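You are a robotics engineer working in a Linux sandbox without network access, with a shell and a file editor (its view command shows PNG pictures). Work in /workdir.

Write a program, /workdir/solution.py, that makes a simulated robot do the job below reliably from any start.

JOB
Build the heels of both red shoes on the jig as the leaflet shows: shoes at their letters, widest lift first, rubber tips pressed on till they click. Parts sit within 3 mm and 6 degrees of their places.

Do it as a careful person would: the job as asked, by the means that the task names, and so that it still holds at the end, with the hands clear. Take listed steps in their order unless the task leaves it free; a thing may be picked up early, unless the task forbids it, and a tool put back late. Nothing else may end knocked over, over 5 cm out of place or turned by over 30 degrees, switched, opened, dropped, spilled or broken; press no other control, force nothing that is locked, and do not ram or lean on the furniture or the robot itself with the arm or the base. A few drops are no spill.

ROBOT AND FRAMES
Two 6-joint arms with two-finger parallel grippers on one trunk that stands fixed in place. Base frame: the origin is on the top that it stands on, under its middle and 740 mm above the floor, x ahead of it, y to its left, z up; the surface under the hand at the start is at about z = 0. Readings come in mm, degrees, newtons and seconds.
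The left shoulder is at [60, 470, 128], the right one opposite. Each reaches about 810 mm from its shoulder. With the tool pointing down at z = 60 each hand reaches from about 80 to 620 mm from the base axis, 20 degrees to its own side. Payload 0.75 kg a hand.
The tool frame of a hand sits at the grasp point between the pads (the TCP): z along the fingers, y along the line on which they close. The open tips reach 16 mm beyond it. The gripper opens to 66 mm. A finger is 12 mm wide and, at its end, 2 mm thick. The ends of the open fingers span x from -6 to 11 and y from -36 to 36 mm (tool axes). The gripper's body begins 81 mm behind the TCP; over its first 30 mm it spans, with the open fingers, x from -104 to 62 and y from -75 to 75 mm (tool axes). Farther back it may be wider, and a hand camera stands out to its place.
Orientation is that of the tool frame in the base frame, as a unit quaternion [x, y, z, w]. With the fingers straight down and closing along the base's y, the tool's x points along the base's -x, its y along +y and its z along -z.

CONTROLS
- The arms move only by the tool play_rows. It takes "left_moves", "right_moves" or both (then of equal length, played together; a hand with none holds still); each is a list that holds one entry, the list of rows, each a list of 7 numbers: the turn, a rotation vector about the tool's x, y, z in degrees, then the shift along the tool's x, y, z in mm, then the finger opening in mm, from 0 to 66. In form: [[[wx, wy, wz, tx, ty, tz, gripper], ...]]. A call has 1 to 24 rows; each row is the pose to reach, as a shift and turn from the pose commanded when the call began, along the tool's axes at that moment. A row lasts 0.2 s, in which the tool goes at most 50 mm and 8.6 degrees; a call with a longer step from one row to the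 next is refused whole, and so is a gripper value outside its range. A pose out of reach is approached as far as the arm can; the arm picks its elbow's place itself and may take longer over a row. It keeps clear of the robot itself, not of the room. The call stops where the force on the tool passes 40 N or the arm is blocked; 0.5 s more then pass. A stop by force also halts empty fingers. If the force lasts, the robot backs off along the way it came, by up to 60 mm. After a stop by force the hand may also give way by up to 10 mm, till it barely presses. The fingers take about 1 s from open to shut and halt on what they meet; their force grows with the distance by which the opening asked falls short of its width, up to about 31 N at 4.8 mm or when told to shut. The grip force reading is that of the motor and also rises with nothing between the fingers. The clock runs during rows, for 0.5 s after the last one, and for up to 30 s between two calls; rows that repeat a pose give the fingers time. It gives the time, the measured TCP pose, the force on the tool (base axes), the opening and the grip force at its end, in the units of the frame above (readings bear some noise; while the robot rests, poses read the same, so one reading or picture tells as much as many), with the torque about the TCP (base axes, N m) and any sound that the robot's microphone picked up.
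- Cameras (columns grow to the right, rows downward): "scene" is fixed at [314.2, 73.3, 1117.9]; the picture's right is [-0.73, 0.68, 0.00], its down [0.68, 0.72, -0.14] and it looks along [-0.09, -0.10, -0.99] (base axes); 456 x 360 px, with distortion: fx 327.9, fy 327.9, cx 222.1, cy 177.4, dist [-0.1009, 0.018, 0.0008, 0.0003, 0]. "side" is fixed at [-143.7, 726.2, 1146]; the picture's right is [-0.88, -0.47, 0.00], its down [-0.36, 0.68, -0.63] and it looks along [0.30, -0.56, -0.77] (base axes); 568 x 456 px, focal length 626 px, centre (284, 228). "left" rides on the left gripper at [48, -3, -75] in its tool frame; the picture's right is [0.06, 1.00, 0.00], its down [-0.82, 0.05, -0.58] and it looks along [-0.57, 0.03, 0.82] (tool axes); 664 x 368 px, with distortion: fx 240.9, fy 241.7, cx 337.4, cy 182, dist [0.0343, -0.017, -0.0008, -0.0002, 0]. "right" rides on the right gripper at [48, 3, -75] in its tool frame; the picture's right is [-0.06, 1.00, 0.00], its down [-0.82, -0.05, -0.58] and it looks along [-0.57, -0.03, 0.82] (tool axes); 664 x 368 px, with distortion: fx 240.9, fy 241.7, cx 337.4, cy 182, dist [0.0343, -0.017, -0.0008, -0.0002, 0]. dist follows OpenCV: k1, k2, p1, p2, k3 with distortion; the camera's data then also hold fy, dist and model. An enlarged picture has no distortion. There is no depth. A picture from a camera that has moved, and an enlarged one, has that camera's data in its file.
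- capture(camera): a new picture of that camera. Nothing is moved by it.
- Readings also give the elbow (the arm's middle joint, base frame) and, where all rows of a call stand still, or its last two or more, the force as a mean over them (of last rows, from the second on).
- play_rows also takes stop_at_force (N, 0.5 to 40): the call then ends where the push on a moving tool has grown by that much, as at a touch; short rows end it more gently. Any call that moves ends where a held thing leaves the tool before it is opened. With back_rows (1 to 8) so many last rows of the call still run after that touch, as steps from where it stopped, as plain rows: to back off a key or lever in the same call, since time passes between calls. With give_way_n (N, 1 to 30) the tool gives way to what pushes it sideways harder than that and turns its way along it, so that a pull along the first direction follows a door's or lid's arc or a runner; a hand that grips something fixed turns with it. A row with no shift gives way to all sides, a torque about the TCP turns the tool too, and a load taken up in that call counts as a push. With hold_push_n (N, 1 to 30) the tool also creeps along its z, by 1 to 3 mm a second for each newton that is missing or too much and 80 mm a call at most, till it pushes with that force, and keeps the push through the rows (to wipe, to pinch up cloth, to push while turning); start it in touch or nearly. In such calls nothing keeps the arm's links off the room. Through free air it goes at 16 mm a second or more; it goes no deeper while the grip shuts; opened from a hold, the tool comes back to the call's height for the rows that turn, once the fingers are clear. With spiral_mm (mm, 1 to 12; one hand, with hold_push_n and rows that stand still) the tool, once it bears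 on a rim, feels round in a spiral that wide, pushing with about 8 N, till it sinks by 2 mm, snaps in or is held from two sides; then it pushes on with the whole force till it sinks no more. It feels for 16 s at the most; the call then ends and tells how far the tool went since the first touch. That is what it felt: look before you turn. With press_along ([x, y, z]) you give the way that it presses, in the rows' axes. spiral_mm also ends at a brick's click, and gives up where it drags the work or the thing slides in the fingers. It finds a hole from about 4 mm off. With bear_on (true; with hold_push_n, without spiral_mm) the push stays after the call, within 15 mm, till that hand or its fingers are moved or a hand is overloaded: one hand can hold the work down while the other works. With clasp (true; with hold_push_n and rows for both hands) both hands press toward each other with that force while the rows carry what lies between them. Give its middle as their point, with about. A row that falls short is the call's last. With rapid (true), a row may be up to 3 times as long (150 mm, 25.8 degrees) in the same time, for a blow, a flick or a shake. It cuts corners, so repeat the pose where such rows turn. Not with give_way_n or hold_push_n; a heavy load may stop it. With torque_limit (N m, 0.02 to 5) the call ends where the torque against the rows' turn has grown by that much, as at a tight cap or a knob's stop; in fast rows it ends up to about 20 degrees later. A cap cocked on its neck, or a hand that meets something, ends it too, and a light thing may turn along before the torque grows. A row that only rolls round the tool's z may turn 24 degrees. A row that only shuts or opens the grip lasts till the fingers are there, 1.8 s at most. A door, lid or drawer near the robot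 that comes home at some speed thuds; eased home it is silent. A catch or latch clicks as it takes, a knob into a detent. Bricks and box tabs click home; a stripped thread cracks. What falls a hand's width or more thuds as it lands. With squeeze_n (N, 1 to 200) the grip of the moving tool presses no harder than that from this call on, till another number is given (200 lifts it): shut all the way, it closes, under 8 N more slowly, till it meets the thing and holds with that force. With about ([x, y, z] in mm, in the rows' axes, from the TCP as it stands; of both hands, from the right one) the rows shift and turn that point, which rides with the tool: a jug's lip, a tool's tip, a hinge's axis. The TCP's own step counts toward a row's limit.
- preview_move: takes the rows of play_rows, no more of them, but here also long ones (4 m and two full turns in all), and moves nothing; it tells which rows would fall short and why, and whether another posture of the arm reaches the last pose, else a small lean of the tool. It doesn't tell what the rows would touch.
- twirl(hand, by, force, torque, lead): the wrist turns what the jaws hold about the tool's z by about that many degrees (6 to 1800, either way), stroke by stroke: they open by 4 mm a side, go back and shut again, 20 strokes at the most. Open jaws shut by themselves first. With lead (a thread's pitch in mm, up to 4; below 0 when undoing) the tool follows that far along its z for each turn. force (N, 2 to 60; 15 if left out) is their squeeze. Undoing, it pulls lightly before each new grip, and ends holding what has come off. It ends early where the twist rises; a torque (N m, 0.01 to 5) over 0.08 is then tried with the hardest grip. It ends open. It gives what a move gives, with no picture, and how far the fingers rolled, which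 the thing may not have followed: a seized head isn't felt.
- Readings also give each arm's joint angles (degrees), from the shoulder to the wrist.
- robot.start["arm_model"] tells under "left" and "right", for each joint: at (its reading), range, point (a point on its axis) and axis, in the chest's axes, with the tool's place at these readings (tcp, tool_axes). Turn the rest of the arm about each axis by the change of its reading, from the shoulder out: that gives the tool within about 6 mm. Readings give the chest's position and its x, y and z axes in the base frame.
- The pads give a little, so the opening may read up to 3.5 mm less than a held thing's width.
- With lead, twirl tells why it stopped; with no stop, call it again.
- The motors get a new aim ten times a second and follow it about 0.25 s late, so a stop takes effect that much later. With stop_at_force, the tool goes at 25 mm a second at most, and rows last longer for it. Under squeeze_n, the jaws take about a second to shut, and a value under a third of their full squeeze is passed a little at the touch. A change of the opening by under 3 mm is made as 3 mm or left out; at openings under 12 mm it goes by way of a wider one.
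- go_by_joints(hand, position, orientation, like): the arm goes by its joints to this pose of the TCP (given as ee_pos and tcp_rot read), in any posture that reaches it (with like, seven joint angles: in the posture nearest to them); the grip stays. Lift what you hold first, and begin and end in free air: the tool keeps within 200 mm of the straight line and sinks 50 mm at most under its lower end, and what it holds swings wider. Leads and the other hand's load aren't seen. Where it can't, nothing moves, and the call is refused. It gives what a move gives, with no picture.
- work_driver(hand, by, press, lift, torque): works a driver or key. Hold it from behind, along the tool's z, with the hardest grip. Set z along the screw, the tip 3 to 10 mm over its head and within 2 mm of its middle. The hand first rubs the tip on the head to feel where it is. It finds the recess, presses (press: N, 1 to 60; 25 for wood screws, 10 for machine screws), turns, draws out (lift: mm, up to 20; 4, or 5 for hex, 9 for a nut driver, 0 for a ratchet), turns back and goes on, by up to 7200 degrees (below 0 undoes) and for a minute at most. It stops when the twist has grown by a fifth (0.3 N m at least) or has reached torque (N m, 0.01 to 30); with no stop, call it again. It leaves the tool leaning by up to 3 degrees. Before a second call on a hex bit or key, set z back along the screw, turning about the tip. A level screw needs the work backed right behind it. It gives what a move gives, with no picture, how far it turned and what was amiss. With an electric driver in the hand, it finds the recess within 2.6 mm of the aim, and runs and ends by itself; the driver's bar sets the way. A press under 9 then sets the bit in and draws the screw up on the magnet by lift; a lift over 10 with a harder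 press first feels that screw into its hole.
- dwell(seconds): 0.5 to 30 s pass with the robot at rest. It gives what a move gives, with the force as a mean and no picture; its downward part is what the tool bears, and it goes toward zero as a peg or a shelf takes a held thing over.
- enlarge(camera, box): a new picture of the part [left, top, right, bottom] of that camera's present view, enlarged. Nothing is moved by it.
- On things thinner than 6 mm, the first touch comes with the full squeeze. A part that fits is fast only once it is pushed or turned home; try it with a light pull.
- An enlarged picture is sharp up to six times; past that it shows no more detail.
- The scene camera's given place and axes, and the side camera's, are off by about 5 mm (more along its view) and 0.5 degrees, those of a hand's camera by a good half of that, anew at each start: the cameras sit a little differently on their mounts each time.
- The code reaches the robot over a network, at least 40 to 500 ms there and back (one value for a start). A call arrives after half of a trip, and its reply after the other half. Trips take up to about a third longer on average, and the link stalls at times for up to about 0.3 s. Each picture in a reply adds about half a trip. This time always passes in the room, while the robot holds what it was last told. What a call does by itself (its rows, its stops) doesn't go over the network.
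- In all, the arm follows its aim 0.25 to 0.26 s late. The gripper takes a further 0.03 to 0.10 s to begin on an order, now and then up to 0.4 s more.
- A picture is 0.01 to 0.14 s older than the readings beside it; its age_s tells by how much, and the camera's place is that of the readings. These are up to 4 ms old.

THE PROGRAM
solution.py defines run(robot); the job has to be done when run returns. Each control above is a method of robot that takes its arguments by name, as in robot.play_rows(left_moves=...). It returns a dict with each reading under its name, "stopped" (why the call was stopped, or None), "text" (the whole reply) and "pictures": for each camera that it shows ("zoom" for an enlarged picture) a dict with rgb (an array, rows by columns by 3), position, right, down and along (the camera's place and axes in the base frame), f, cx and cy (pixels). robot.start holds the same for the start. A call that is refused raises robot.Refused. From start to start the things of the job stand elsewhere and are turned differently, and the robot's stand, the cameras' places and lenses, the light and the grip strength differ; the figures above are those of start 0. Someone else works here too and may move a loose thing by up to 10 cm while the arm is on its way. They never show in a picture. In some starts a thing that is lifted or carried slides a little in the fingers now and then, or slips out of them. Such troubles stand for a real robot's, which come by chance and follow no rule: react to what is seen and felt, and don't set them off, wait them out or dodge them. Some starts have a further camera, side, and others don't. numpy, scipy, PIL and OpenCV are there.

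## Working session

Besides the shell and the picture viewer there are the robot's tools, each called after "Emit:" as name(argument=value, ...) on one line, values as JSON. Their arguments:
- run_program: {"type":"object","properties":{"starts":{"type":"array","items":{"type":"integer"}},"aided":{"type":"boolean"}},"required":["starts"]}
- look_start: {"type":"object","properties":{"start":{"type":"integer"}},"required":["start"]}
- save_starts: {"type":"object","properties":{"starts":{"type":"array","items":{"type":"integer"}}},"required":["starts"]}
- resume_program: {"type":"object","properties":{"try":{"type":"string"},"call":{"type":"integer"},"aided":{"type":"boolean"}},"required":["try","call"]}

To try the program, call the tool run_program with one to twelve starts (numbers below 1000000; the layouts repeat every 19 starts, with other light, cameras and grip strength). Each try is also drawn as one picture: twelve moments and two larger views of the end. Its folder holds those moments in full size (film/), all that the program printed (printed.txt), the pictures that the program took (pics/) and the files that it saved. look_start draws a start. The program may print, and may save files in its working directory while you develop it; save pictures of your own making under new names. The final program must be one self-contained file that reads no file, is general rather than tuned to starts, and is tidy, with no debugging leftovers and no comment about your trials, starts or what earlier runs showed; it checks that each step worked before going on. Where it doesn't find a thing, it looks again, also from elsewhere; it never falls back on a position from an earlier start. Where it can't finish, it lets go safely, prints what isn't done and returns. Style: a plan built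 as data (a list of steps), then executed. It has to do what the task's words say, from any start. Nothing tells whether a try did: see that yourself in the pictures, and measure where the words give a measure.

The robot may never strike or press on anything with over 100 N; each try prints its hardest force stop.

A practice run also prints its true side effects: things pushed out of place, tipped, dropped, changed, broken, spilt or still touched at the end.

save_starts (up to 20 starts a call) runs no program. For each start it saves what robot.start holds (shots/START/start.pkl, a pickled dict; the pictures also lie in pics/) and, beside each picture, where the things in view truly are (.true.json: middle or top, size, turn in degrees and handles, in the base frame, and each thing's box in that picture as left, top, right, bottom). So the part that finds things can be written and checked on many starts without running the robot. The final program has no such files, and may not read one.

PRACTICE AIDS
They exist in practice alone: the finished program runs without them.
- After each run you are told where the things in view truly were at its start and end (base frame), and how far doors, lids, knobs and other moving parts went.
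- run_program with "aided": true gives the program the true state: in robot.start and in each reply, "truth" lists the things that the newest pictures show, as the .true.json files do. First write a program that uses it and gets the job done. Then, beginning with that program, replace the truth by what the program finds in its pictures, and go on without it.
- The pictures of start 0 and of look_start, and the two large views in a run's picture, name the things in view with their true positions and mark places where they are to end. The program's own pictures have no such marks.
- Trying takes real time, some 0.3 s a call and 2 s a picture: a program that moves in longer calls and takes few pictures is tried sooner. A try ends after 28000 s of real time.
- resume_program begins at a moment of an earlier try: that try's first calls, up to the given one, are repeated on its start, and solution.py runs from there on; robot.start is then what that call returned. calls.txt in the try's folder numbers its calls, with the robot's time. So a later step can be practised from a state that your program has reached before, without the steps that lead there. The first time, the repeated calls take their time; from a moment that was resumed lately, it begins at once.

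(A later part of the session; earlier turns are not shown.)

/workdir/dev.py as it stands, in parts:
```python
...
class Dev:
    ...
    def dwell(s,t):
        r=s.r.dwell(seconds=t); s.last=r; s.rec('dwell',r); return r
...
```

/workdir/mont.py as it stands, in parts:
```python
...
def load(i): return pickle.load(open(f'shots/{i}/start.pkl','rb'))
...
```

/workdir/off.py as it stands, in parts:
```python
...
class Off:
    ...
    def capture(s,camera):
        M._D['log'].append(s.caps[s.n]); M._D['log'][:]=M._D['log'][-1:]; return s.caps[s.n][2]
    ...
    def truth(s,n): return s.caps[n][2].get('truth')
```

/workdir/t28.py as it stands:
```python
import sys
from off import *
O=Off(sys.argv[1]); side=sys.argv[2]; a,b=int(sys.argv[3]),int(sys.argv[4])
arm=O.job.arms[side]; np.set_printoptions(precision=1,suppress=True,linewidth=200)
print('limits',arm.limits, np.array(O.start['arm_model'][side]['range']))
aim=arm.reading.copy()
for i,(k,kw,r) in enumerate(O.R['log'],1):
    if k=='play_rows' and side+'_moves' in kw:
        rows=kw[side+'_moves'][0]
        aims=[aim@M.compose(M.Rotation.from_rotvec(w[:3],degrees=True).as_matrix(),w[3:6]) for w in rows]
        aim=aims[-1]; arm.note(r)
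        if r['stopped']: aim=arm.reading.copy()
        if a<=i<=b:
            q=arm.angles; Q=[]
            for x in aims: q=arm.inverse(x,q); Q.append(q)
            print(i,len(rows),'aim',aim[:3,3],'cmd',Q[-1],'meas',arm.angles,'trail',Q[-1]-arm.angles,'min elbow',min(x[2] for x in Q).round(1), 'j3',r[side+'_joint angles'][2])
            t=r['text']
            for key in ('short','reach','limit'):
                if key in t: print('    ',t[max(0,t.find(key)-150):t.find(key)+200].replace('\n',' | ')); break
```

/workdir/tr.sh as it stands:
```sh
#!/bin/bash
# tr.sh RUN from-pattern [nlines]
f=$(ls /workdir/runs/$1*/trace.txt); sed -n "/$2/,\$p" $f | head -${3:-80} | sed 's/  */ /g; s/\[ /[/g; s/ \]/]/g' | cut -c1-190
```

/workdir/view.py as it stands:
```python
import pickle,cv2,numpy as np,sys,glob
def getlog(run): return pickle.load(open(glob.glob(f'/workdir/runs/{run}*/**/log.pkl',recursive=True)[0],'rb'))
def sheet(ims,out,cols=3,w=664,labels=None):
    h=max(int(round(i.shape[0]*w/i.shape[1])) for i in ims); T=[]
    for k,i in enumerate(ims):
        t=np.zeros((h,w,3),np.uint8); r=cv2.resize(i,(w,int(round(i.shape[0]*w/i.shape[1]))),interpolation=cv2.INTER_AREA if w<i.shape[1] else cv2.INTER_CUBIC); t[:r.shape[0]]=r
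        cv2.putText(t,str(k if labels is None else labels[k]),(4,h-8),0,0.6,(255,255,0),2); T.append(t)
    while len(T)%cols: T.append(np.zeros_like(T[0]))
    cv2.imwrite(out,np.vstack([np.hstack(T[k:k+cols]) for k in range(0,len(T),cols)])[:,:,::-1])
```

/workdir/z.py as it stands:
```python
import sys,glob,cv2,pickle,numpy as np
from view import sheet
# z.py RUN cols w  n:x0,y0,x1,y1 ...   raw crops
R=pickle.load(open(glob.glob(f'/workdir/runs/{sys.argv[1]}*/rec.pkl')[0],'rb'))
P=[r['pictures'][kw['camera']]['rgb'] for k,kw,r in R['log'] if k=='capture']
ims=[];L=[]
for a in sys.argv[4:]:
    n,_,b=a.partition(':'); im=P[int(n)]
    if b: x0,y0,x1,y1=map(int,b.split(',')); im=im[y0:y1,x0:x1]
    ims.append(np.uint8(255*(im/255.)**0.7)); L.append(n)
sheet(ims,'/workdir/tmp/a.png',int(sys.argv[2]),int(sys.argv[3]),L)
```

```bash
cd /workdir && for r in 019_start14 019_start6 019_start17 018_start9; do for s in right left; do echo "$r $s"; ./tr.sh $r "STEP press the $s tip" 40 | sed -n '/== advance/,/w 6[56]/p' | grep play | sed 's/ypr\[[^]]*\]//; s/play \w* //' | head -7; done; done; ./tr.sh 019_start5 "STEP press the right tip" 16 | cut -c1-140
```

```text
019_start14 right
 9 t559 [250.6 26.2 164.7]  trail [-0.5 4.7 37.8] F [-2.2 -4.7 22.8] w 0.0 heard=snap
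 5 t561 [250.4 25.5 165.2]  trail [-1.9 1. 3.6] F [-0.9 -0.3 2.9] w 0.0 
 8 t563 [251.1 25.8 206.2]  trail [-2.1 -0.1 0.1] F [-5.3 -10. -4.1] w 0.0 
 1 t565 [252. 25.4 206.5]  trail [-1.2 -0.5 0.4] F [-1.3 -4.9 -0.9] w 66.0 
019_start14 left
 7 t640 [250.1 129.8 164.8]  trail [2.2 -6.6 26.2] F [-0.9 0.8 27.6] w 0.0 heard=snap
 4 t641 [250. 129.7 165.1]  trail [-0.7 -2. 5.2] F [-1.1 1.7 6.5] w 0.0 
 8 t644 [251.3 129.7 200.3]  trail [-0.4 -0.6 -7.9] F [1.3 -0.8 -3.5] w 0.0 
 1 t645 [250.9 129.4 202.2]  trail [-0.7 -0.9 -5.9] F [0.3 -1.1 -2.] w 66.0 
019_start6 right
 9 t585 [254.1 16. 165.5]  trail [-0.4 4.6 37.3] F [-3.2 -8.4 21.6] w 0.0 heard=snap
 5 t587 [254. 17.1 165.7]  trail [-1.7 2.9 3.8] F [1. 5.1 7.5] w 0.0 
 8 t589 [255.2 16.8 209.1]  trail [-2.2 -0.2 0.6] F [-4. -9.2 -4.1] w 0.0 
 1 t591 [256.4 19. 204.3]  trail [-1. 2. -4.2] F [2.8 7.5 3.8] w 65.6 
 1 t608 [446.7 423.5 30.3]  trail [-0.8 -4.3 0.1] F [-0.3 -0.6 3.2] w 37.8 
 8 t610 [446.8 425.6 60.6]  trail [-5.4 -3.3 -9.6] F [0.1 0.1 -2.6] w 37.8 
 28 t618 [262. 120.2 181.9]  trail [-0.6 -2.3 4.3] F [-0.1 -0.7 2.3] w 37.8 
019_start6 left
 7 t643 [253.1 120.7 165.5]  trail [1. -6.2 26.2] F [-2. 1.6 23.4] w 0.0 heard=snap
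 4 t645 [253.2 120.2 165.6]  trail [-1.5 -2.1 5.2] F [-2.5 2. 5.1] w 0.0 
 8 t647 [254.7 119.1 202.5]  trail [-1.2 -1.2 -6.5] F [-1.3 -0.6 -1.6] w 0.0 
 1 t649 [255.1 119. 205.3]  trail [-0.8 -1.4 -3.8] F [-0.9 1.5 -3.1] w 65.9 
019_start17 right
 8 t634 [257.9 -75.7 165.5]  trail [2. 5.1 25.8] F [-2.7 -3.7 22.9] w 0.0 heard=snap
 5 t636 [258.1 -75.7 165.7]  trail [0.1 1.2 1.3] F [0.8 3.6 7.4] w 0.0 
 8 t638 [258.5 -75.6 201.7]  trail [-1.3 -0.8 -6.5] F [-3.1 -3.7 -1.8] w 0.0 
 1 t640 [258.4 -75.6 203.4]  trail [-1.4 -0.8 -4.8] F [-1.4 -3. -2.] w 66.1 
 1 t655 [437.1 357. 33.6]  trail [2.6 -0.5 3.9] F [0. 0.1 5.4] w 37.6 
 8 t657 [435.3 359. 65.3]  trail [-3.7 2. -9.1] F [-0.7 0.9 -2.7] w 37.6 
 29 t664 [260.9 29.4 179.3]  trail [-1.6 -1.1 0.] F [-0.3 -1.4 2.] w 37.6 
019_start17 left
 8 t687 [258. 29.7 165.8]  trail [0.4 -4. 27.9] F [-3.8 4.3 23.4] w 0.0 heard=snap
 5 t689 [258. 29.4 165.9]  trail [-1.3 -0.8 -0.9] F [-1.1 0. 5.7] w 0.0 
 8 t691 [258.4 29.9 204.1]  trail [-2.3 0.7 -6.7] F [-4.2 8.8 -3.2] w 0.0 
 1 t693 [258.7 31. 204.1]  trail [-2. 1.8 -6.7] F [-2.3 3.1 -2.8] w 66.1 
018_start9 right
 8 t553 [257.4 -24.4 165.7]  trail [0.9 5.7 33.8] F [-1.5 -3.2 26.1] w 0.0 heard=snap
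 5 t554 [257.3 -24.6 165.7]  trail [-1. 1.6 5.1] F [-1.3 -0.3 5.6] w 0.0 
 8 t556 [257.9 -24.3 205.]  trail [-1.4 -0.3 -0.3] F [-4. -8.4 -3.9] w 0.0 
 1 t558 [257.9 -24.4 205.1]  trail [-1.4 -0.4 -0.2] F [0.6 0.9 0.7] w 65.6 
 1 t574 [443.1 406.2 29.7]  trail [-1.5 -4.5 1.8] F [-3.3 0.7 0.5] w 37.8 
 8 t577 [444.8 405.9 60.5]  trail [-4.5 -3.5 -8.9] F [-0.7 -1.2 -3.6] w 37.8 
 29 t585 [262.8 79.8 182.7]  trail [-1.3 -2.2 5.5] F [-0.2 -1.1 1.6] w 37.8 
018_start9 left
 8 t614 [256.9 80.7 165.6]  trail [0.9 -4.7 30.1] F [-2.3 2.7 22.7] w 0.0 heard=snap
 5 t616 [256.9 80.5 165.7]  trail [-1.3 -0.6 5.3] F [0.1 -2.5 7.6] w 0.0 
 8 t618 [258.8 79.1 206.7]  trail [-1.5 0.7 -0.6] F [-2.1 4.9 -3.6] w 0.0 
 1 t620 [259. 78.8 208.3]  trail [-1.3 0.4 1.] F [-1.6 4.3 -2.1] w 65.9 
STEP press the right tip home call 313
 play right 1 t714 [253.4 20.1 182.9] ypr[-0.4 -21. -0.6] trail [-2.4 -0.6 -1.6] F [-1.6 -5.8 -1.4] w 0.0 
 play right 13 t717 [253.6 18.2 174.9] ypr[0.1 0. -0.4] trail [-0.8 0.6 2.1] F [-2.1 -5.4 -1.2] w 0.0 
PIC 118 right call 316 tool [253.8 18.6 174.9] ypr[0.2 0. -0.4] cpu 121
 play right 10 t721 [250. 20.7 178.4] ypr[0.6 -0.2 -0.1] trail [-2. 2.1 4.6] F [-1.3 0. 2.1] w 0.0 
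PIC 119 right call 318 tool [250.4 20.5 178.1] ypr[0.7 -0.2 -0.1] cpu 122
 + jig n50 sup1.00 sur20 col0.15 in room [329.6 72.7 1.3] ypr[0.3 0.1 0.2] sd [0.1 0.1 0.2 1.1 1.1 0.3]
 play right 10 t725 [250.4 18.8 176.7] ypr[0.3 -0.2 0.] trail [-2.3 1. 4.3] F [-0.3 -0.6 0.9] w 0.0 
PIC 120 right call 320 tool [250.7 18.8 176.6] ypr[0.4 -0.2 0.] cpu 122
 play right 5 t728 [250.9 20.5 170.3] ypr[0.5 -0. 0.1] trail [-2.4 2.6 5.8] F [1.7 7.5 10.8] w 0.0 
 == advance 1.8 miss [-0.4 1.3 1.8]
 play right 9 t730 [250.8 19.7 170.2] ypr[0.8 -0. -0.2] trail [-1.4 4.5 39.4] F [-1.7 -4. 25.2] w 0.0 
SETBACK the right arm was stopped in row 6 (right hand): the force on the tool passed its limit at 40 N (the readings are from after the sto
 play right 6 t733 [251.2 20.1 170.5] ypr[0.8 0.2 -0.] trail [0. 0. 0.] F [-1.7 -4. -1.3] w 0.2 stopped in row 6 (right hand): the force on 
 play right 1 t735 [251. 20.1 170.6] ypr[0.8 0.2 -0.] trail [-0.2 -0. 0.1] F [-1. -2.9 -0.9] w 65.8 
STEP press the right tip home call 324
```

```bash
cd /workdir && sed -n '303,315p' runs/019_start5/calls.txt | cut -c1-200; ./tr.sh 019_start5 'PIC 115' 14 | cut -c1-150
cat > solution.py <<'E'
import numpy as np
from scipy.spatial.transform import Rotation
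def run(robot):
    r=robot.dwell(seconds=0.5)
    def show(r): print(r['clock'],r['right_ee_pos'],r['right_contact_force'],r['right_width'],r.get('heard'),r['stopped'],[(t['centre'],t['tilt']) for t in r.get('truth',[]) if 'tip' in t['name']])
    show(r); R=Rotation.from_quat(r['right_tcp_rot']).as_matrix()
    r=robot.play_rows(right_moves=[[[0,0,0,0,0,0,0]]*3],hold_push_n=10,spiral_mm=4,press_along=(R.T@[0,0,-1]).tolist())
    show(r); print(r['text'][:700])
    r=robot.capture(camera='right'); print([(t['name'],t['centre'],t['tilt']) for t in r.get('truth',[]) if t['centre'][2]>130])
E
```

```text
303 687.4 s capture
304 692.1 s play_rows
305 692.5 s capture
306 698.1 s play_rows
307 698.5 s capture
308 702.9 s play_rows
309 704.4 s play_rows
310 704.7 s capture
311 708.3 s play_rows
312 710.6 s play_rows
313 711.0 s capture
314 713.9 s play_rows
315 717.4 s play_rows
PIC 115 right call 307 tool [251.9 19.3 164.9] ypr[-0.1 -20.6 -1.5] cpu 117
 + right rubber tip n68 sup0.76 sur1 col0.54 in hand [-10.2 0.1 -13.] ypr[1. 20.3 1.6] sd [0.3 0.3 0.4 0.6 0.6 0.6]
 + right board n42 sup0.69 sur2 col0.35 in room [372.8 -197.2 -0.6] ypr[3.8 -0.1 0.2] sd [0.1 0.1 0.2 1.3 1.1 0.4]
 + right shoe n81 sup0.96 sur1 col0.22 in jig [-82.5 -53.3 110.5] ypr[0.3 -0.3 -0.3] sd [0.1 0.1 0. 0.1 0.1 0.2]
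 play right 5 t703 [251.9 21. 163.3] ypr[-0. -20.9 -0.9] trail [-3. 4. 7.8] F [-0.4 6.4 11.2] w 39.3 
 play right 3 t704 [252.1 20.7 163.2] ypr[0.1 -20.9 -0.7] trail [-2.8 3.7 9.7] F [0.5 5.3 11.6] w 39.3 
 == advance 4.1 miss [-0.1 1.9 4.1]
PIC 116 right call 310 tool [252.7 20.7 163.1] ypr[0.1 -21. -0.7] cpu 119
 + right rubber tip n67 sup0.79 sur3 col0.56 in hand [-10.2 0.1 -12.9] ypr[0.9 21. 1.5] sd [0.3 0.3 0.4 0.6 0.6 0.6]
 play right 1 t708 [252.2 19.9 163.1] ypr[0.1 -20.9 -0.8] trail [-2.5 3. 9.7] F [-0.2 -1.2 -0.3] w 66.0 
 play right 7 t711 [253.3 19.8 182.9] ypr[-0.5 -20.9 -0.6] trail [-2.5 -0.9 -1.6] F [-2.9 -9.8 -2.9] w 66.0 
PIC 117 right call 313 tool [253.8 19.9 182.8] ypr[-0.3 -20.9 -0.6] cpu 120
 - jig n19 sup0.47 sur4 col0.08
 + right shoe n93 sup0.95 sur3 col0.24 in jig [-82.5 -53.3 110.6] ypr[0.3 -0.3 -0.4] sd [0.1 0.1 0. 0.1 0.1 0.2]
```

Emit:
resume_program(try="019_start5", call=310, aided=true)

```text
start 5: the program ran to its end; ended at 724 s after 3 calls; force stops 0; side effects: heel tip r is still touched; picture: runs/020_start5/film.png
truly, at the start (base frame, mm): heeling jig middle [330.0, 75.0, 59.0], turned -90.0 degrees; left red shoe middle [339.0, 266.0, 73.0], turned -1.0 degrees; brown heel lift middle [339.0, 366.0, 20.0], turned -1.0 degrees; cream heel lift middle [254.0, 368.0, 20.0], turned -1.0 degrees; orange heel lift middle [424.0, 364.0, 20.0], turned -1.0 degrees; grey heel lift middle [341.0, 448.0, 20.0], turned -1.0 degrees; right red shoe middle [305.0, -87.0, 36.0], turned 10.0 degrees; brown heel lift middle [460.0, -279.0, 20.0], turned 3.0 degrees; cream heel lift middle [376.0, -284.0, 20.0], turned 3.0 degrees; orange heel lift middle [286.0, -207.0, 20.0], turned 3.0 degrees; grey heel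 lift middle [371.0, -202.0, 20.0], turned 3.0 degrees; rubber heel tip middle [427.0, 446.0, 20.0], turned -1.0 degrees; rubber heel tip middle [291.0, -288.0, 20.0], turned 3.0 degrees; right heel parts board middle [372.0, -190.0, 51.0], turned -87.0 degrees; left heel parts board middle [341.0, 354.0, 51.0], turned -91.0 degrees; leaflet middle [639.0, -2.0, 133.0], turned -89.0 degrees
truly, at the end (base frame, mm): heeling jig middle [330.0, 75.0, 59.0], turned -90.0 degrees; left red shoe middle [330.0, 128.0, 89.0], turned 0.0 degrees; brown heel lift middle [245.0, 127.0, 115.0], turned 0.0 degrees; cream heel lift middle [245.0, 127.0, 122.0], turned 0.0 degrees; orange heel lift middle [245.0, 127.0, 129.0], turned 0.0 degrees; grey heel lift middle [245.0, 128.0, 136.0], turned 0.0 degrees; right red shoe middle [330.0, 23.0, 89.0], turned -1.0 degrees; brown heel lift middle [245.0, 25.0, 115.0], turned -1.0 degrees; cream heel lift middle [245.0, 25.0, 122.0], turned -1.0 degrees; orange heel lift middle [244.0, 26.0, 129.0], turned -1.0 degrees; grey heel lift middle [245.0, 26.0, 136.0], turned -1.0 degrees; rubber heel tip middle [427.0, 446.0, 20.0], turned -1.0 degrees; rubber heel tip middle [249.0, 26.0, 148.0], turned -2.0 degrees; left heel parts board middle [341.0, 354.0, 51.0], turned -91.0 degrees; right heel parts board middle [372.0, -190.0, 51.0], turned -87.0 degrees; duster middle [264.0, 605.0, 19.0], its own corners [[333.0, 650.0, 1.0], [312.0, 576.0, 18.0], [174.0, 554.0, 1.0], [177.0, 636.0, 11.0]], 24% lying open
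706.2 [256.9, 22.6, 163.5] [0.1, 5.5, 10.7] 39.3 None None [([427.0, 446.0, 20.0], 0), ([249.0, 24.0, 148.0], 0)]
723.3 [257.0, 24.6, 163.4] [2.2, 3.4, 13.9] 39.3 None None [([427.0, 446.0, 20.0], 0), ([249.0, 26.0, 148.0], 0)]
clock: 723.3
left_ee_pos: [289.0, 333.1, 232.8]
left_tcp_rot: [0.035, 0.999, 0.003, -0.004]
left_contact_force: [1.2, -0.1, -0.1]
left_mean force: [0.42, -0.51, 0.02]
left_torque: [0.02, -0.04, 0.01]
left_width: 66.0
left_grip_force: 0.0
left_joint angles: [30.9, -17.1, 0.0, 107.0, 0.0, 90.6, 26.9]
left_elbow: [33.1, 486.0, 431.9]
right_ee_pos: [257.0, 24.6, 163.4]
right_tcp_rot: [0.027, 0.981, -0.006, 0.193]
right_contact_force: [2.2, 3.4, 13.9]
right_mean force: [-0.11, 0.18, 10.33]
right_torque: [-0.06, 0.16, -0.04]
right_width: 39.3
right_grip_force: 32.8
right_joint angles: [76.3, 33.1, 0.0, 56.7, -21.9, 86.4, 80.1]
right_elbow: [111.0, -263.0, 347.1]
right joints allow a turn about the
[('grey heel lift', [245.0, 128.0, 136.0], 0), ('grey heel lift', [245.0, 26.0, 136.0], 1), ('rubber heel tip', [249.0, 26.0, 148.0], 0)]
```

```bash
cd /workdir && ./tr.sh 019_start2 'STEP put the orange lift on the right' 26 | cut -c1-170; python t28.py 019_start2 right 286 298 | cut -c1-200 | head -14
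```

```text
STEP put the orange lift on the right shoe call 283
 play right 18 t578 [268.1 -212.8 95.9] ypr[-2.9 -17.6 2.2] trail [16.9 5.2 85.2] F [-0.7 0.1 2.2] w 65.8 
PIC 101 right call 285 tool [268.2 -212.8 95.7] ypr[-2.8 -17.7 2.1] cpu 117
 + right orange lift n77 sup0.99 sur1 col0.67 in room [291. -200.7 16.6] ypr[-1.2 0.2 -0.3] sd [0.5 0.4 0.3 1.2 1. 0.5]
 play right 11 t582 [282. -205.6 47.2] ypr[-0.8 -18.9 0.4] trail [19.8 8.9 86.1] F [-1.2 0.7 1.1] w 65.8 
PIC 102 right call 287 tool [282.2 -205.6 47.3] ypr[-0.7 -18.9 0.3] cpu 117
 + right orange lift n77 sup0.99 sur1 col0.66 in room [291.2 -200.7 16.3] ypr[-1.2 -0. -0.2] sd [0.3 0.2 0.2 1.2 1. 0.4]
 play right 11 t585 [291.6 -196.4 56.4] ypr[-1.3 -20.5 1.3] trail [20.2 8.8 88.6] F [-0.2 0.9 2.6] w 65.8 
PIC 103 right call 289 tool [292. -196. 56.2] ypr[-1.2 -20.5 1.2] cpu 118
 + right orange lift n77 sup0.97 sur3 col0.67 in room [291.2 -200.9 16.2] ypr[-1.2 -0. -0.1] sd [0.2 0.2 0.2 1.2 1. 0.4]
 play right 10 t588 [289.8 -198.9 54.1] ypr[-1.5 -20.2 0.9] trail [19.2 8.5 87.3] F [0.8 0.7 2.3] w 65.8 
PIC 104 right call 291 tool [290.1 -198.7 54.3] ypr[-1.4 -20.3 0.8] cpu 118
 + right orange lift n76 sup0.97 sur0 col0.67 in room [291.3 -201. 16.1] ypr[-1.2 -0. -0.1] sd [0.2 0.2 0.2 1.2 1. 0.4]
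 play right 10 t591 [291.2 -198.5 54.6] ypr[-1.9 -20.4 0.9] trail [20.3 9.2 87.9] F [-0.5 0.4 2.6] w 65.8 
PIC 105 right call 293 tool [291.3 -198.5 54.8] ypr[-1.7 -20.4 0.9] cpu 118
 + right orange lift n77 sup0.97 sur1 col0.67 in room [291.3 -201.1 16.1] ypr[-1.1 -0. -0.1] sd [0.2 0.1 0.2 1.2 1. 0.4]
 play right 10 t594 [290.6 -200.5 53.7] ypr[-1.6 -20.3 0.9] trail [20.4 8.2 87.5] F [0. 0.6 2.2] w 65.8 
PIC 106 right call 295 tool [290.9 -200.4 53.5] ypr[-1.5 -20.4 0.8] cpu 119
 + right orange lift n75 sup0.99 sur0 col0.67 in room [291.3 -201.1 16.1] ypr[-1.1 -0. -0.1] sd [0.2 0.1 0.2 1.2 1. 0.4]
 play right 10 t598 [289.7 -199.3 53.8] ypr[-1.2 -20.4 0.5] trail [19.6 9. 87.4] F [0.6 0.5 2.2] w 65.8 
PIC 107 right call 297 tool [290. -199.4 53.8] ypr[-1. -20.5 0.5] cpu 120
 + right orange lift n76 sup0.97 sur0 col0.67 in room [291.3 -201.2 16.1] ypr[-1.2 -0. -0.1] sd [0.2 0.1 0.2 1.2 1. 0.4]
SETBACK the right hand does not come to its place call 297
 play right 1 t599 [289.7 -199.6 53.5] ypr[-1.2 -20.4 0.5] trail [19.6 8.7 87.1] F [-0.5 1.1 2.6] w 65.8 
 play right 4 t601 [283.9 -203.2 82.7] ypr[-2.1 -21.2 -0.2] trail [18.4 -2.9 78.] F [0.6 -0.2 -4.2] w 65.8 
STEP put the orange lift on the right shoe call 299
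limits [[-173. -102.    9. -173. -103. -173.]
 [ 173.   68.  176.  173.  124.  173.]] [[-175.  175.]
 [-104.   70.]
 [   0.    0.]
 [   2.  178.]
 [-175.  175.]
 [-105.  126.]
 [-175.  175.]]
286 11 aim [ 267.3 -220.6  -38.8] cmd [ 61.4  17.4 127.6 -29.8  39.1  82.3] meas [ 59.6   4.  125.  -26.6  46.8  75.1] trail [ 1.8 13.4  2.5 -3.2 -7.7  7.3] min elbow 126.1 j3 0.0
288 11 aim [ 276.8 -210.9  -31.3] cmd [ 61.5  17.4 125.5 -31.2  40.2  83.7] meas [ 59.6   4.3 122.6 -27.8  47.7  75.8] trail [ 1.9 13.1  3.  -3.4 -7.5  7.9] min elbow 124.0 j3 0.0
290 10 aim [ 276.1 -212.6  -32.2] cmd [ 61.6  17.5 125.7 -31.3  40.4  84. ] meas [ 59.8   4.5 122.9 -27.8  47.9  76.2] trail [ 1.8 13.1  2.8 -3.5 -7.5  7.8] min elbow 124.2 j3 0.0
292 10 aim [ 276.3 -212.9  -32.2] cmd [ 61.6  17.6 125.7 -31.4  40.5  84.1] meas [ 59.7   4.6 122.6 -27.9  48.2  76.5] trail [ 1.9 12.9  3.1 -3.5 -7.7  7.6] min elbow 124.2 j3 0.0
294 10 aim [ 275.6 -213.8  -32.6] cmd [ 61.6  17.5 125.9 -31.4  40.4  84. ] meas [ 59.6   4.4 123.  -27.9  47.9  76.2] trail [ 2.  13.1  2.9 -3.5 -7.5  7.8] min elbow 124.4 j3 0.0
296 10 aim [ 275.4 -213.3  -32.4] cmd [ 61.7  17.6 125.8 -31.5  40.6  84.1] meas [ 60.    4.6 122.8 -28.2  48.3  76.4] trail [ 1.7 12.9  3.  -3.3 -7.8  7.8] min elbow 124.3 j3 0.0
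```

```bash
cd /workdir && python - <<'E'
import pickle,re,collections,glob
R=pickle.load(open('runs/019_start2/rec.pkl','rb'))
keys=set(R['log'][0][2])
for i,(k,kw,r) in enumerate(R['log']):
    if k=='play_rows':
        lines=[l for l in r['text'].split('\n') if not re.match(r'(left_|right_|clock|chest)',l) and 'joints allow' not in l and l.strip()]
        if lines: print(i+1,list(kw)[0],[l[:260] for l in lines][:3], [x for x in r if x not in keys])
E
grep -n "play right" runs/019_start2/trace.txt | sed 's/  */ /g' | awk 'NR>=8 && NR<=75' | sed 's/ypr\[[^]]*\]//; s/play right//; s/F \[.*//' | awk 'NR%2' | head -40
```

```text
90 right_moves ['right hand out of reach, approached as far as the arm can: row 10 (row 10: the arm is stretched; short by 4.0 mm and 0.0 degrees)'] ['right hand out of reach, approached as far as the arm can', "right joints allow a turn about the tool's z of"]
108 right_moves ['right hand out of reach, approached as far as the arm can: row 3 (row 3: the arm is stretched; short by 5.0 mm and 0.0 degrees)'] ['right hand out of reach, approached as far as the arm can', "right joints allow a turn about the tool's z of"]
111 right_moves ['right hand out of reach, approached as far as the arm can: row 2 (row 2: the arm is stretched; short by 14.0 mm and 3.0 degrees)'] ['right hand out of reach, approached as far as the arm can', "right joints allow a turn about the tool's z of"]
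122 right_moves ['right hand out of reach, approached as far as the arm can: row 12 (row 12: the arm is stretched; short by 4.0 mm and 0.0 degrees)'] ['right hand out of reach, approached as far as the arm can', "right joints allow a turn about the tool's z of"]
126 right_moves ['right hand out of reach, approached as far as the arm can: row 11 (row 11: the arm is stretched; short by 10.0 mm and 0.0 degrees)'] ['right hand out of reach, approached as far as the arm can', "right joints allow a turn about the tool's z of"]
101:  6 t65 [ 303.9 -104.7 225. ]  trail [-0.1 -2.6 0.7] 
119:  63 t96 [313.9 -72.7 133.6]  trail [3.8 0.6 5.6] 
125:  13 t104 [300.5 -63.2 50.5]  trail [4.8 0.8 5.4] 
130:  1 t107 [299.2 -64. 48. ]  trail [4.1 0.2 4.6] 
132:  60 t124 [ 102.5 -199.8 73.3]  trail [1. 0.9 1.3] 
134:  3 t128 [ 100.2 -198.7 40.1]  trail [0.9 1.2 3.1] 
137:  4 t130 [ 92. -212.8 100.4]  trail [ 2.7 -2.6 -6.3] 
146:  49 t154 [ 176.3 -196.6 81.9]  trail [4.4 2. 3.5] 
152:  10 t160 [ 122.3 -218.1 41.7]  trail [4.8 2.9 2.6] 
157:  10 t165 [ 122.5 -218.4 111.8]  trail [ 1.9 -1.7 -6. ] 
164:  22 t183 [351.6 -97.3 145.4]  trail [-3. 3.1 0.6] 
170:  7 t189 [351.4 -96.6 118.1]  trail [-3.1 3.7 2. ] 
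175:  7 t192 [351.1 -96.8 104.2]  trail [-3.3 3.5 5.1] 
177:  3 t195 [350.4 -95.9 102.2]  trail [-4. 4.4 9. ] 
180:  11 t198 [356.3 -96.9 157.7]  trail [ -1.6 1.6 -11.3] 
185:  1 t203 [ 289.6 -119.5 177.5]  trail [-0.8 2.8 -1.4] 
192:  10 t211 [344. -97.5 131.1]  trail [-2.1 2.3 4.6] 
199:  1 t216 [351.4 -98.1 97. ]  trail [-1.3 2.3 2.4] 
203:  21 t225 [264.5 -30.2 166.7]  trail [-2.7 2.3 -0.2] 
210:  11 t232 [305.1 28.9 189.3]  trail [-7.6 -1.2 37.3] 
216:  11 t238 [309.3 27.2 138.8]  trail [-6.9 -0.3 35.9] 
222:  7 t244 [309.2 27.8 120.7]  trail [-5.9 1.7 31.5] 
227:  3 t248 [308.7 27. 113.6]  trail [-5.1 2.7 44. ] 
229:  3 t250 [308.7 26.9 113.7]  trail [-5.1 2.6 47.1] 
232:  11 t254 [312.5 29.1 190.6]  trail [-5.4 -1.7 41.5] 
239:  1 t257 [318.4 34.6 201.5]  trail [63. 26.4 33.7] 
245:  12 t262 [303.3 41.1 216.7]  trail [15. 1.6 64.2] 
252:  10 t270 [301.3 27.9 146.6]  trail [19.4 6.7 64.5] 
259:  1 t275 [307.5 26.6 114.3]  trail [22. 10.9 62.8] 
263:  17 t284 [258.7 -43. 161.5]  trail [16.1 3.3 51.9] 
270:  12 t291 [304.1 29.8 217.4]  trail [ 6.7 -6.5 97.9] 
276:  11 t298 [309.2 27.4 144.2]  trail [ 11.5 -0.2 100.2] 
283:  7 t303 [307.5 26.2 113.8]  trail [ 14.7 6.1 101.5] 
285:  3 t305 [307.4 26. 113.9]  trail [ 14.6 6. 106.9] 
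```

```bash
cd /workdir && python t28.py 019_start2 right 86 93 | cut -c1-200 | tail -n +9; python - <<'E'
import pickle,re,glob,numpy as np
for f in sorted(glob.glob('runs/01[5-9]*/rec.pkl')):
    R=pickle.load(open(f,'rb'))
    for i,(k,kw,r) in enumerate(R['log']):
        if k=='play_rows' and 'out of reach' in r['text']:
            s=list(kw)[0][:-6]; print(f[5:-8],i+1,len(kw[s+'_moves'][0]),[v for kk,v in r.items() if 'out of reach' in kk],r[s+'_joint angles'],r['stopped'], round(r['clock']-R['log'][i-1][2].get('clock',0),1))
E
./tr.sh 019_start2 'STEP set the right shoe' 200 | grep -E "grasp|SETBACK|right shoe|advance" | cut -c1-150 | sed -n '1,60p'
```

```text
86 12 aim [ 360.1 -106.8  185.4] cmd [ 56.2  19.   73.6 -13.7  83.2  56.9] meas [ 56.4  20.7  74.3 -13.7  83.1  57.5] trail [-0.3 -1.7 -0.7  0.   0.1 -0.6] min elbow 73.6 j3 0.0
88 21 aim [274.3 -41.7 167. ] cmd [ 69.3  24.7  68.1 -14.3  88.   67.9] meas [ 69.7  25.   67.8 -14.1  88.2  67.8] trail [-0.3 -0.2  0.3 -0.1 -0.1  0.1] min elbow 62.7 j3 0.0
90 20 aim [318.4  16.3 158.1] cmd [ 67.1  44.4  35.8 -14.3  99.4  63.3] meas [ 67.7  51.8  15.4 -15.1 112.9  60.7] trail [ -0.5  -7.3  20.4   0.7 -13.5   2.6] min elbow 13.3 j3 0.0
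     .0, 112.8, 60.8] | right_elbow: [164.0, -218.0, 266.9] | right hand out of reach, approached as far as the arm can: row 10 (row 10: the arm is stretched; short by 4.0 mm and 0.0 degrees) | right 
92 11 aim [318.5  19.7 151.1] cmd [ 67.   36.2  52.1 -13.6  84.   66.5] meas [ 67.5  35.7  45.8 -12.9  90.5  65.5] trail [-0.5  0.5  6.3 -0.6 -6.5  1. ] min elbow 38.8 j3 0.0
017_start7 159 10 ['row 1 (row 1: the arm is stretched; short by 5.0 mm and 0.0 degrees)'] [68.9, 52.6, 0.0, 17.5, -2.4, 116.1, 68.5] None 294.9
018_start11 218 10 ['row 3 (row 3: the arm is stretched; short by 10.0 mm and 1.0 degrees)'] [70.7, 53.1, 0.0, 12.5, -8.3, 117.9, 70.0] None 409.0
019_start2 90 20 ['row 10 (row 10: the arm is stretched; short by 4.0 mm and 0.0 degrees)'] [67.6, 51.6, 0.0, 15.6, -15.0, 112.8, 60.8] None 228.2
019_start2 108 8 ['row 3 (row 3: the arm is stretched; short by 5.0 mm and 0.0 degrees)'] [67.5, 51.2, 0.0, 15.8, -16.3, 109.6, 60.4] None 1.2
019_start2 111 12 ['row 2 (row 2: the arm is stretched; short by 14.0 mm and 3.0 degrees)'] [67.5, 51.0, 0.0, 16.6, -17.6, 109.0, 60.0] None 1.2
019_start2 122 12 ['row 12 (row 12: the arm is stretched; short by 4.0 mm and 0.0 degrees)'] [67.4, 51.2, 0.0, 14.6, -15.0, 110.7, 60.7] None 3.2
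019_start2 126 22 ['row 11 (row 11: the arm is stretched; short by 10.0 mm and 0.0 degrees)'] [68.3, 51.1, 0.0, 13.7, -15.8, 114.0, 59.6] None 287.2
STEP set the right shoe on the jig call 23
 - right shoe n103 sup0.44 sur6 col0.66
 - right shoe n107 sup0.37 sur1 col0.57
 - right shoe n102 sup0.31 sur6 col0.73
 - right shoe n95 sup0.33 sur8 col0.57
 - right shoe n102 sup0.24 sur6 col0.65
 - right shoe n102 sup0.35 sur18 col0.83
 - right shoe n92 sup0.38 sur10 col0.86
 - right shoe n129 sup0.37 sur2 col0.78
 - right shoe n139 sup0.21 sur17 col0.57
 + right shoe n152 sup0.92 sur0 col0.76 in room [365.3 -10.4 46.6] ypr[-145.8 2.4 68.1] sd [0.2 0.3 0.4 1.2 0.6 1.1]
 == grasp [83.6 8.9 -2.9] ypr[0. -31. -78.]
 + right shoe n58 sup0.86 sur2 col0.25 in room [366.1 -11.6 46.9] ypr[-145.9 2.4 68.1] sd [0.2 0.2 0.3 1.2 0.9 1.]
 + right shoe n39 sup0.95 sur2 col0.24 in room [365.8 -11.3 46.1] ypr[-145.8 2.2 68.1] sd [0.2 0.2 0.2 1.1 0.7 1.]
 == advance -0.6 miss [0.7 0.3 -0.7]
 + right shoe n36 sup0.86 sur1 col0.20 in room [365.7 -11.3 45.8] ypr[-145.8 2.2 68.] sd [0.2 0.2 0.2 1.1 0.6 1.]
 == advance -0.0 miss [0.2 0.1 -0.]
 - right shoe n111 sup0.46 sur4 col0.33
 - right shoe n150 sup0.36 sur8 col0.48
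 - right shoe n71 sup0.34 sur8 col0.59
 + right shoe n158 sup0.97 sur1 col0.83 in room [146.9 -270.9 38.3] ypr[118.9 2.4 68.3] sd [0.2 0.3 0.3 1.6 1.3 1.4]
 == grasp [58. 3.6 6.2] ypr[2.5 -11.7 -12.3]
 + right shoe n103 sup0.93 sur1 col0.11 in room [146.2 -271.1 38.2] ypr[118.8 2. 68.2] sd [0.3 0.3 0.4 1.7 1.6 1.5]
 + right shoe n112 sup0.96 sur4 col0.17 in room [146.4 -270.7 37.9] ypr[118.8 2.1 68.3] sd [0.3 0.3 0.3 1.6 1.5 1.5]
 == advance 0.5 miss [0.6 -0.8 0.4]
 + right shoe n100 sup0.98 sur3 col0.22 in room [146.1 -270.4 37.9] ypr[118.8 2.1 68.4] sd [0.3 0.3 0.3 1.6 1.5 1.5]
 + right shoe n88 sup0.98 sur2 col0.20 in hand [-57.1 -3.6 5.5] ypr[-0.1 11.8 11.8] sd [0.2 0.1 0.2 0.5 0.5 0.6]
 + right shoe n87 sup1.00 sur1 col0.46 in hand [-57.1 -3.6 5.9] ypr[-0.2 12.2 11.7] sd [0.1 0.1 0.2 0.5 0.5 0.6]
 + right shoe n87 sup0.99 sur0 col0.46 in hand [-57.1 -3.5 6.] ypr[-0.2 12.3 11.6] sd [0.1 0.1 0.2 0.5 0.5 0.6]
 + right shoe n86 sup0.99 sur0 col0.46 in hand [-57.1 -3.5 6.] ypr[-0.3 12.3 11.6] sd [0.1 0.1 0.2 0.5 0.5 0.6]
 == advance -1.6 miss [-0.4 -0.2 -1.6]
 + right shoe n86 sup0.99 sur0 col0.46 in hand [-57. -3.5 6.1] ypr[-0.3 12.4 11.5] sd [0.1 0.1 0.2 0.5 0.5 0.6]
 == advance 2.0 miss [-1. 0.8 2.]
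 + right shoe n146 sup0.97 sur1 col0.63 in right board [-82.8 88.8 96.4] ypr[-0.5 -0. -0.8] sd [0.2 0.1 0.1 0.3 0.4 0.4]
SETBACK the right shoe does not sit on the jig call 77
STEP set the right shoe on the jig call 78
 == grasp [58. 3.6 2.] ypr[0. -12. 0.]
 + right shoe n112 sup0.98 sur5 col0.45 in right board [-83.8 87.2 97.8] ypr[-0.5 -0.2 -0.8] sd [0.2 0.2 0.1 0.5 0.5 0.6]
 + right shoe n115 sup0.95 sur2 col0.44 in right board [-83.7 87.2 97.9] ypr[-0.5 -0.2 -0.7] sd [0.1 0.1 0.1 0.5 0.5 0.6]
 == advance -2.3 miss [0.5 -0.4 -2.3]
 + right shoe n79 sup1.00 sur5 col0.44 in right board [-83.7 87.3 97.8] ypr[-0.5 -0.1 -0.7] sd [0.1 0.1 0.1 0.5 0.5 0.5]
 + right shoe n75 sup0.99 sur0 col0.43 in hand [-58. -3.6 12.5] ypr[0.1 11.7 1.1] sd [0.1 0.1 0.2 0.5 0.5 0.6]
 + right shoe n75 sup0.99 sur0 col0.43 in hand [-58. -3.6 12.6] ypr[0.1 11.8 1.1] sd [0.1 0.1 0.2 0.5 0.5 0.6]
 + right shoe n75 sup0.96 sur1 col0.43 in hand [-57.9 -3.6 12.7] ypr[0. 12. 1.2] sd [0.1 0.1 0.2 0.5 0.5 0.6]
 + right shoe n75 sup0.95 sur1 col0.45 in hand [-57.9 -3.4 12.9] ypr[-0.2 12.2 1.2] sd [0.1 0.1 0.2 0.5 0.5 0.6]
 + right shoe n74 sup0.92 sur0 col0.42 in hand [-58. -3.4 13.] ypr[-0.2 12.2 1.2] sd [0.1 0.1 0.2 0.5 0.5 0.6]
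 + right shoe n74 sup0.95 sur0 col0.43 in hand [-58. -3.4 13.1] ypr[-0.2 12.3 1.2] sd [0.1 0.1 0.2 0.5 0.5 0.6]
 + right shoe n74 sup0.95 sur0 col0.41 in hand [-58.1 -3.3 13.1] ypr[-0.2 12.3 1.1] sd [0.1 0.1 0.2 0.5 0.5 0.6]
 == advance -7.3 miss [-0.4 -0.6 -7.3]
 + right shoe n74 sup0.91 sur0 col0.42 in hand [-58. -3.3 13.2] ypr[-0.2 12.5 1.1] sd [0.1 0.1 0.2 0.5 0.5 0.6]
 == advance 2.7 miss [-0.8 -1.5 2.7]
 + right shoe n91 sup0.98 sur16 col0.40 in jig [-80.4 -53.2 114.5] ypr[-0.7 -0.7 -0.5] sd [0.3 0.2 0.1 0.6 0.5 0.8]
SETBACK the right shoe does not sit on the jig call 109
STEP set the right shoe on the jig call 110
 == grasp [58. 3.6 2.] ypr[0. -12. 0.]
 + right shoe n91 sup1.00 sur9 col0.38 in jig [-79.6 -51.3 115.1] ypr[-0.8 -0.7 -0.3] sd [0.3 0.2 0.3 1.4 1.2 1.2]
 + right shoe n90 sup0.99 sur21 col0.36 in jig [-83.5 -52.4 113.2] ypr[-0.3 -0.1 -0.6] sd [0.2 0.2 0.1 0.5 0.4 0.7]
 + right shoe n104 sup0.99 sur2 col0.44 in jig [-83.4 -52.6 113.4] ypr[-0.2 -0.1 -0.6] sd [0.1 0.1 0.1 0.4 0.3 0.5]
 + right shoe n115 sup0.98 sur1 col0.45 in jig [-83.3 -52.6 113.4] ypr[-0.2 -0. -0.6] sd [0.1 0.1 0.1 0.3 0.3 0.5]
 == advance -1.8 miss [-0.1 -2.5 -1.8]
```

```bash
cd /workdir && ./tr.sh 019_start5 'STEP set the left shoe' 75 | grep -E "grasp|SETBACK|left shoe|advance" | tail -12 | cut -c1-150; python - <<'E'
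from off import *
for r,ns in (('019_start11',range(128,141)),('019_start5',range(128,141))):
    O=Off(r); print([t for t in O.truth(130) if 'tip' in t['name']])
E
python z.py 019_start11 3 600 129 130 131 132 133 134; cp tmp/a.png tmp/b.png;  python z.py 019_start5 3 600 129 130 131 132 133 134; python -c "
import cv2,numpy as np
cv2.imwrite('tmp/a.png',np.vstack([cv2.imread('tmp/b.png'),cv2.imread('tmp/a.png')]))"
```

```text
 == advance 3.5 miss [3.3 -5.9 3.5]
 - left shoe n141 sup0.26 sur7 col0.41
 + left shoe n132 sup0.95 sur22 col0.63 WIDE5 in jig [-84.6 22.1 89.3] ypr[8.3 -8.5 -7.2] sd [0.3 0.2 0.1 0.3 0.3 0.5]
SETBACK the left shoe does not sit on the jig call 81
STEP set the left shoe on the jig call 82
 == grasp [58. -3.6 6.2] ypr[2.5 -11.7 -12.3]
 + left shoe n101 sup0.98 sur0 col0.45 in jig [-84.5 22.3 89.] ypr[8.3 -8.6 -7.] sd [0.2 0.2 0.1 0.3 0.3 0.4]
 + left shoe n111 sup0.95 sur2 col0.48 in jig [-84.4 22.4 88.9] ypr[8.2 -8.6 -7.] sd [0.1 0.1 0.1 0.2 0.2 0.3]
 + left shoe n106 sup0.96 sur0 col0.48 in jig [-84.4 22.3 88.8] ypr[8.2 -8.6 -7.] sd [0.1 0.1 0.1 0.2 0.2 0.2]
 == advance -0.3 miss [-0.7 0.8 -0.9]
 + left shoe n103 sup0.98 sur2 col0.42 in jig [-84.4 22.3 88.8] ypr[8.2 -8.6 -7.] sd [0.1 0.1 0.1 0.2 0.2 0.2]
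 + left shoe n92 sup0.93 sur0 col0.40 in hand [-56.7 3. 8.1] ypr[-0.4 12.1 10.8] sd [0.2 0.2 0.2 0.6 0.6 0.6]
[{'name': 'rubber heel tip', 'centre': [429.0, 452.0, 20.0], 'size': [43.0, 40.0, 8.0], 'yaw': -5.0, 'tilt': 0, 'foot_top_z': [16.0, 24.0]}, {'name': 'rubber heel tip', 'centre': [250.0, -44.0, 9.0], 'size': [43.0, 40.0, 8.0], 'yaw': 10.0, 'tilt': 165, 'foot_top_z': [-1.0, 19.0]}]
[{'name': 'rubber heel tip', 'centre': [427.0, 446.0, 20.0], 'size': [43.0, 40.0, 8.0], 'yaw': -1.0, 'tilt': 0, 'foot_top_z': [16.0, 24.0]}, {'name': 'rubber heel tip', 'centre': [119.0, -19.0, 4.0], 'size': [43.0, 40.0, 8.0], 'yaw': -118.0, 'tilt': 180, 'foot_top_z': [0.0, 8.0]}]
```

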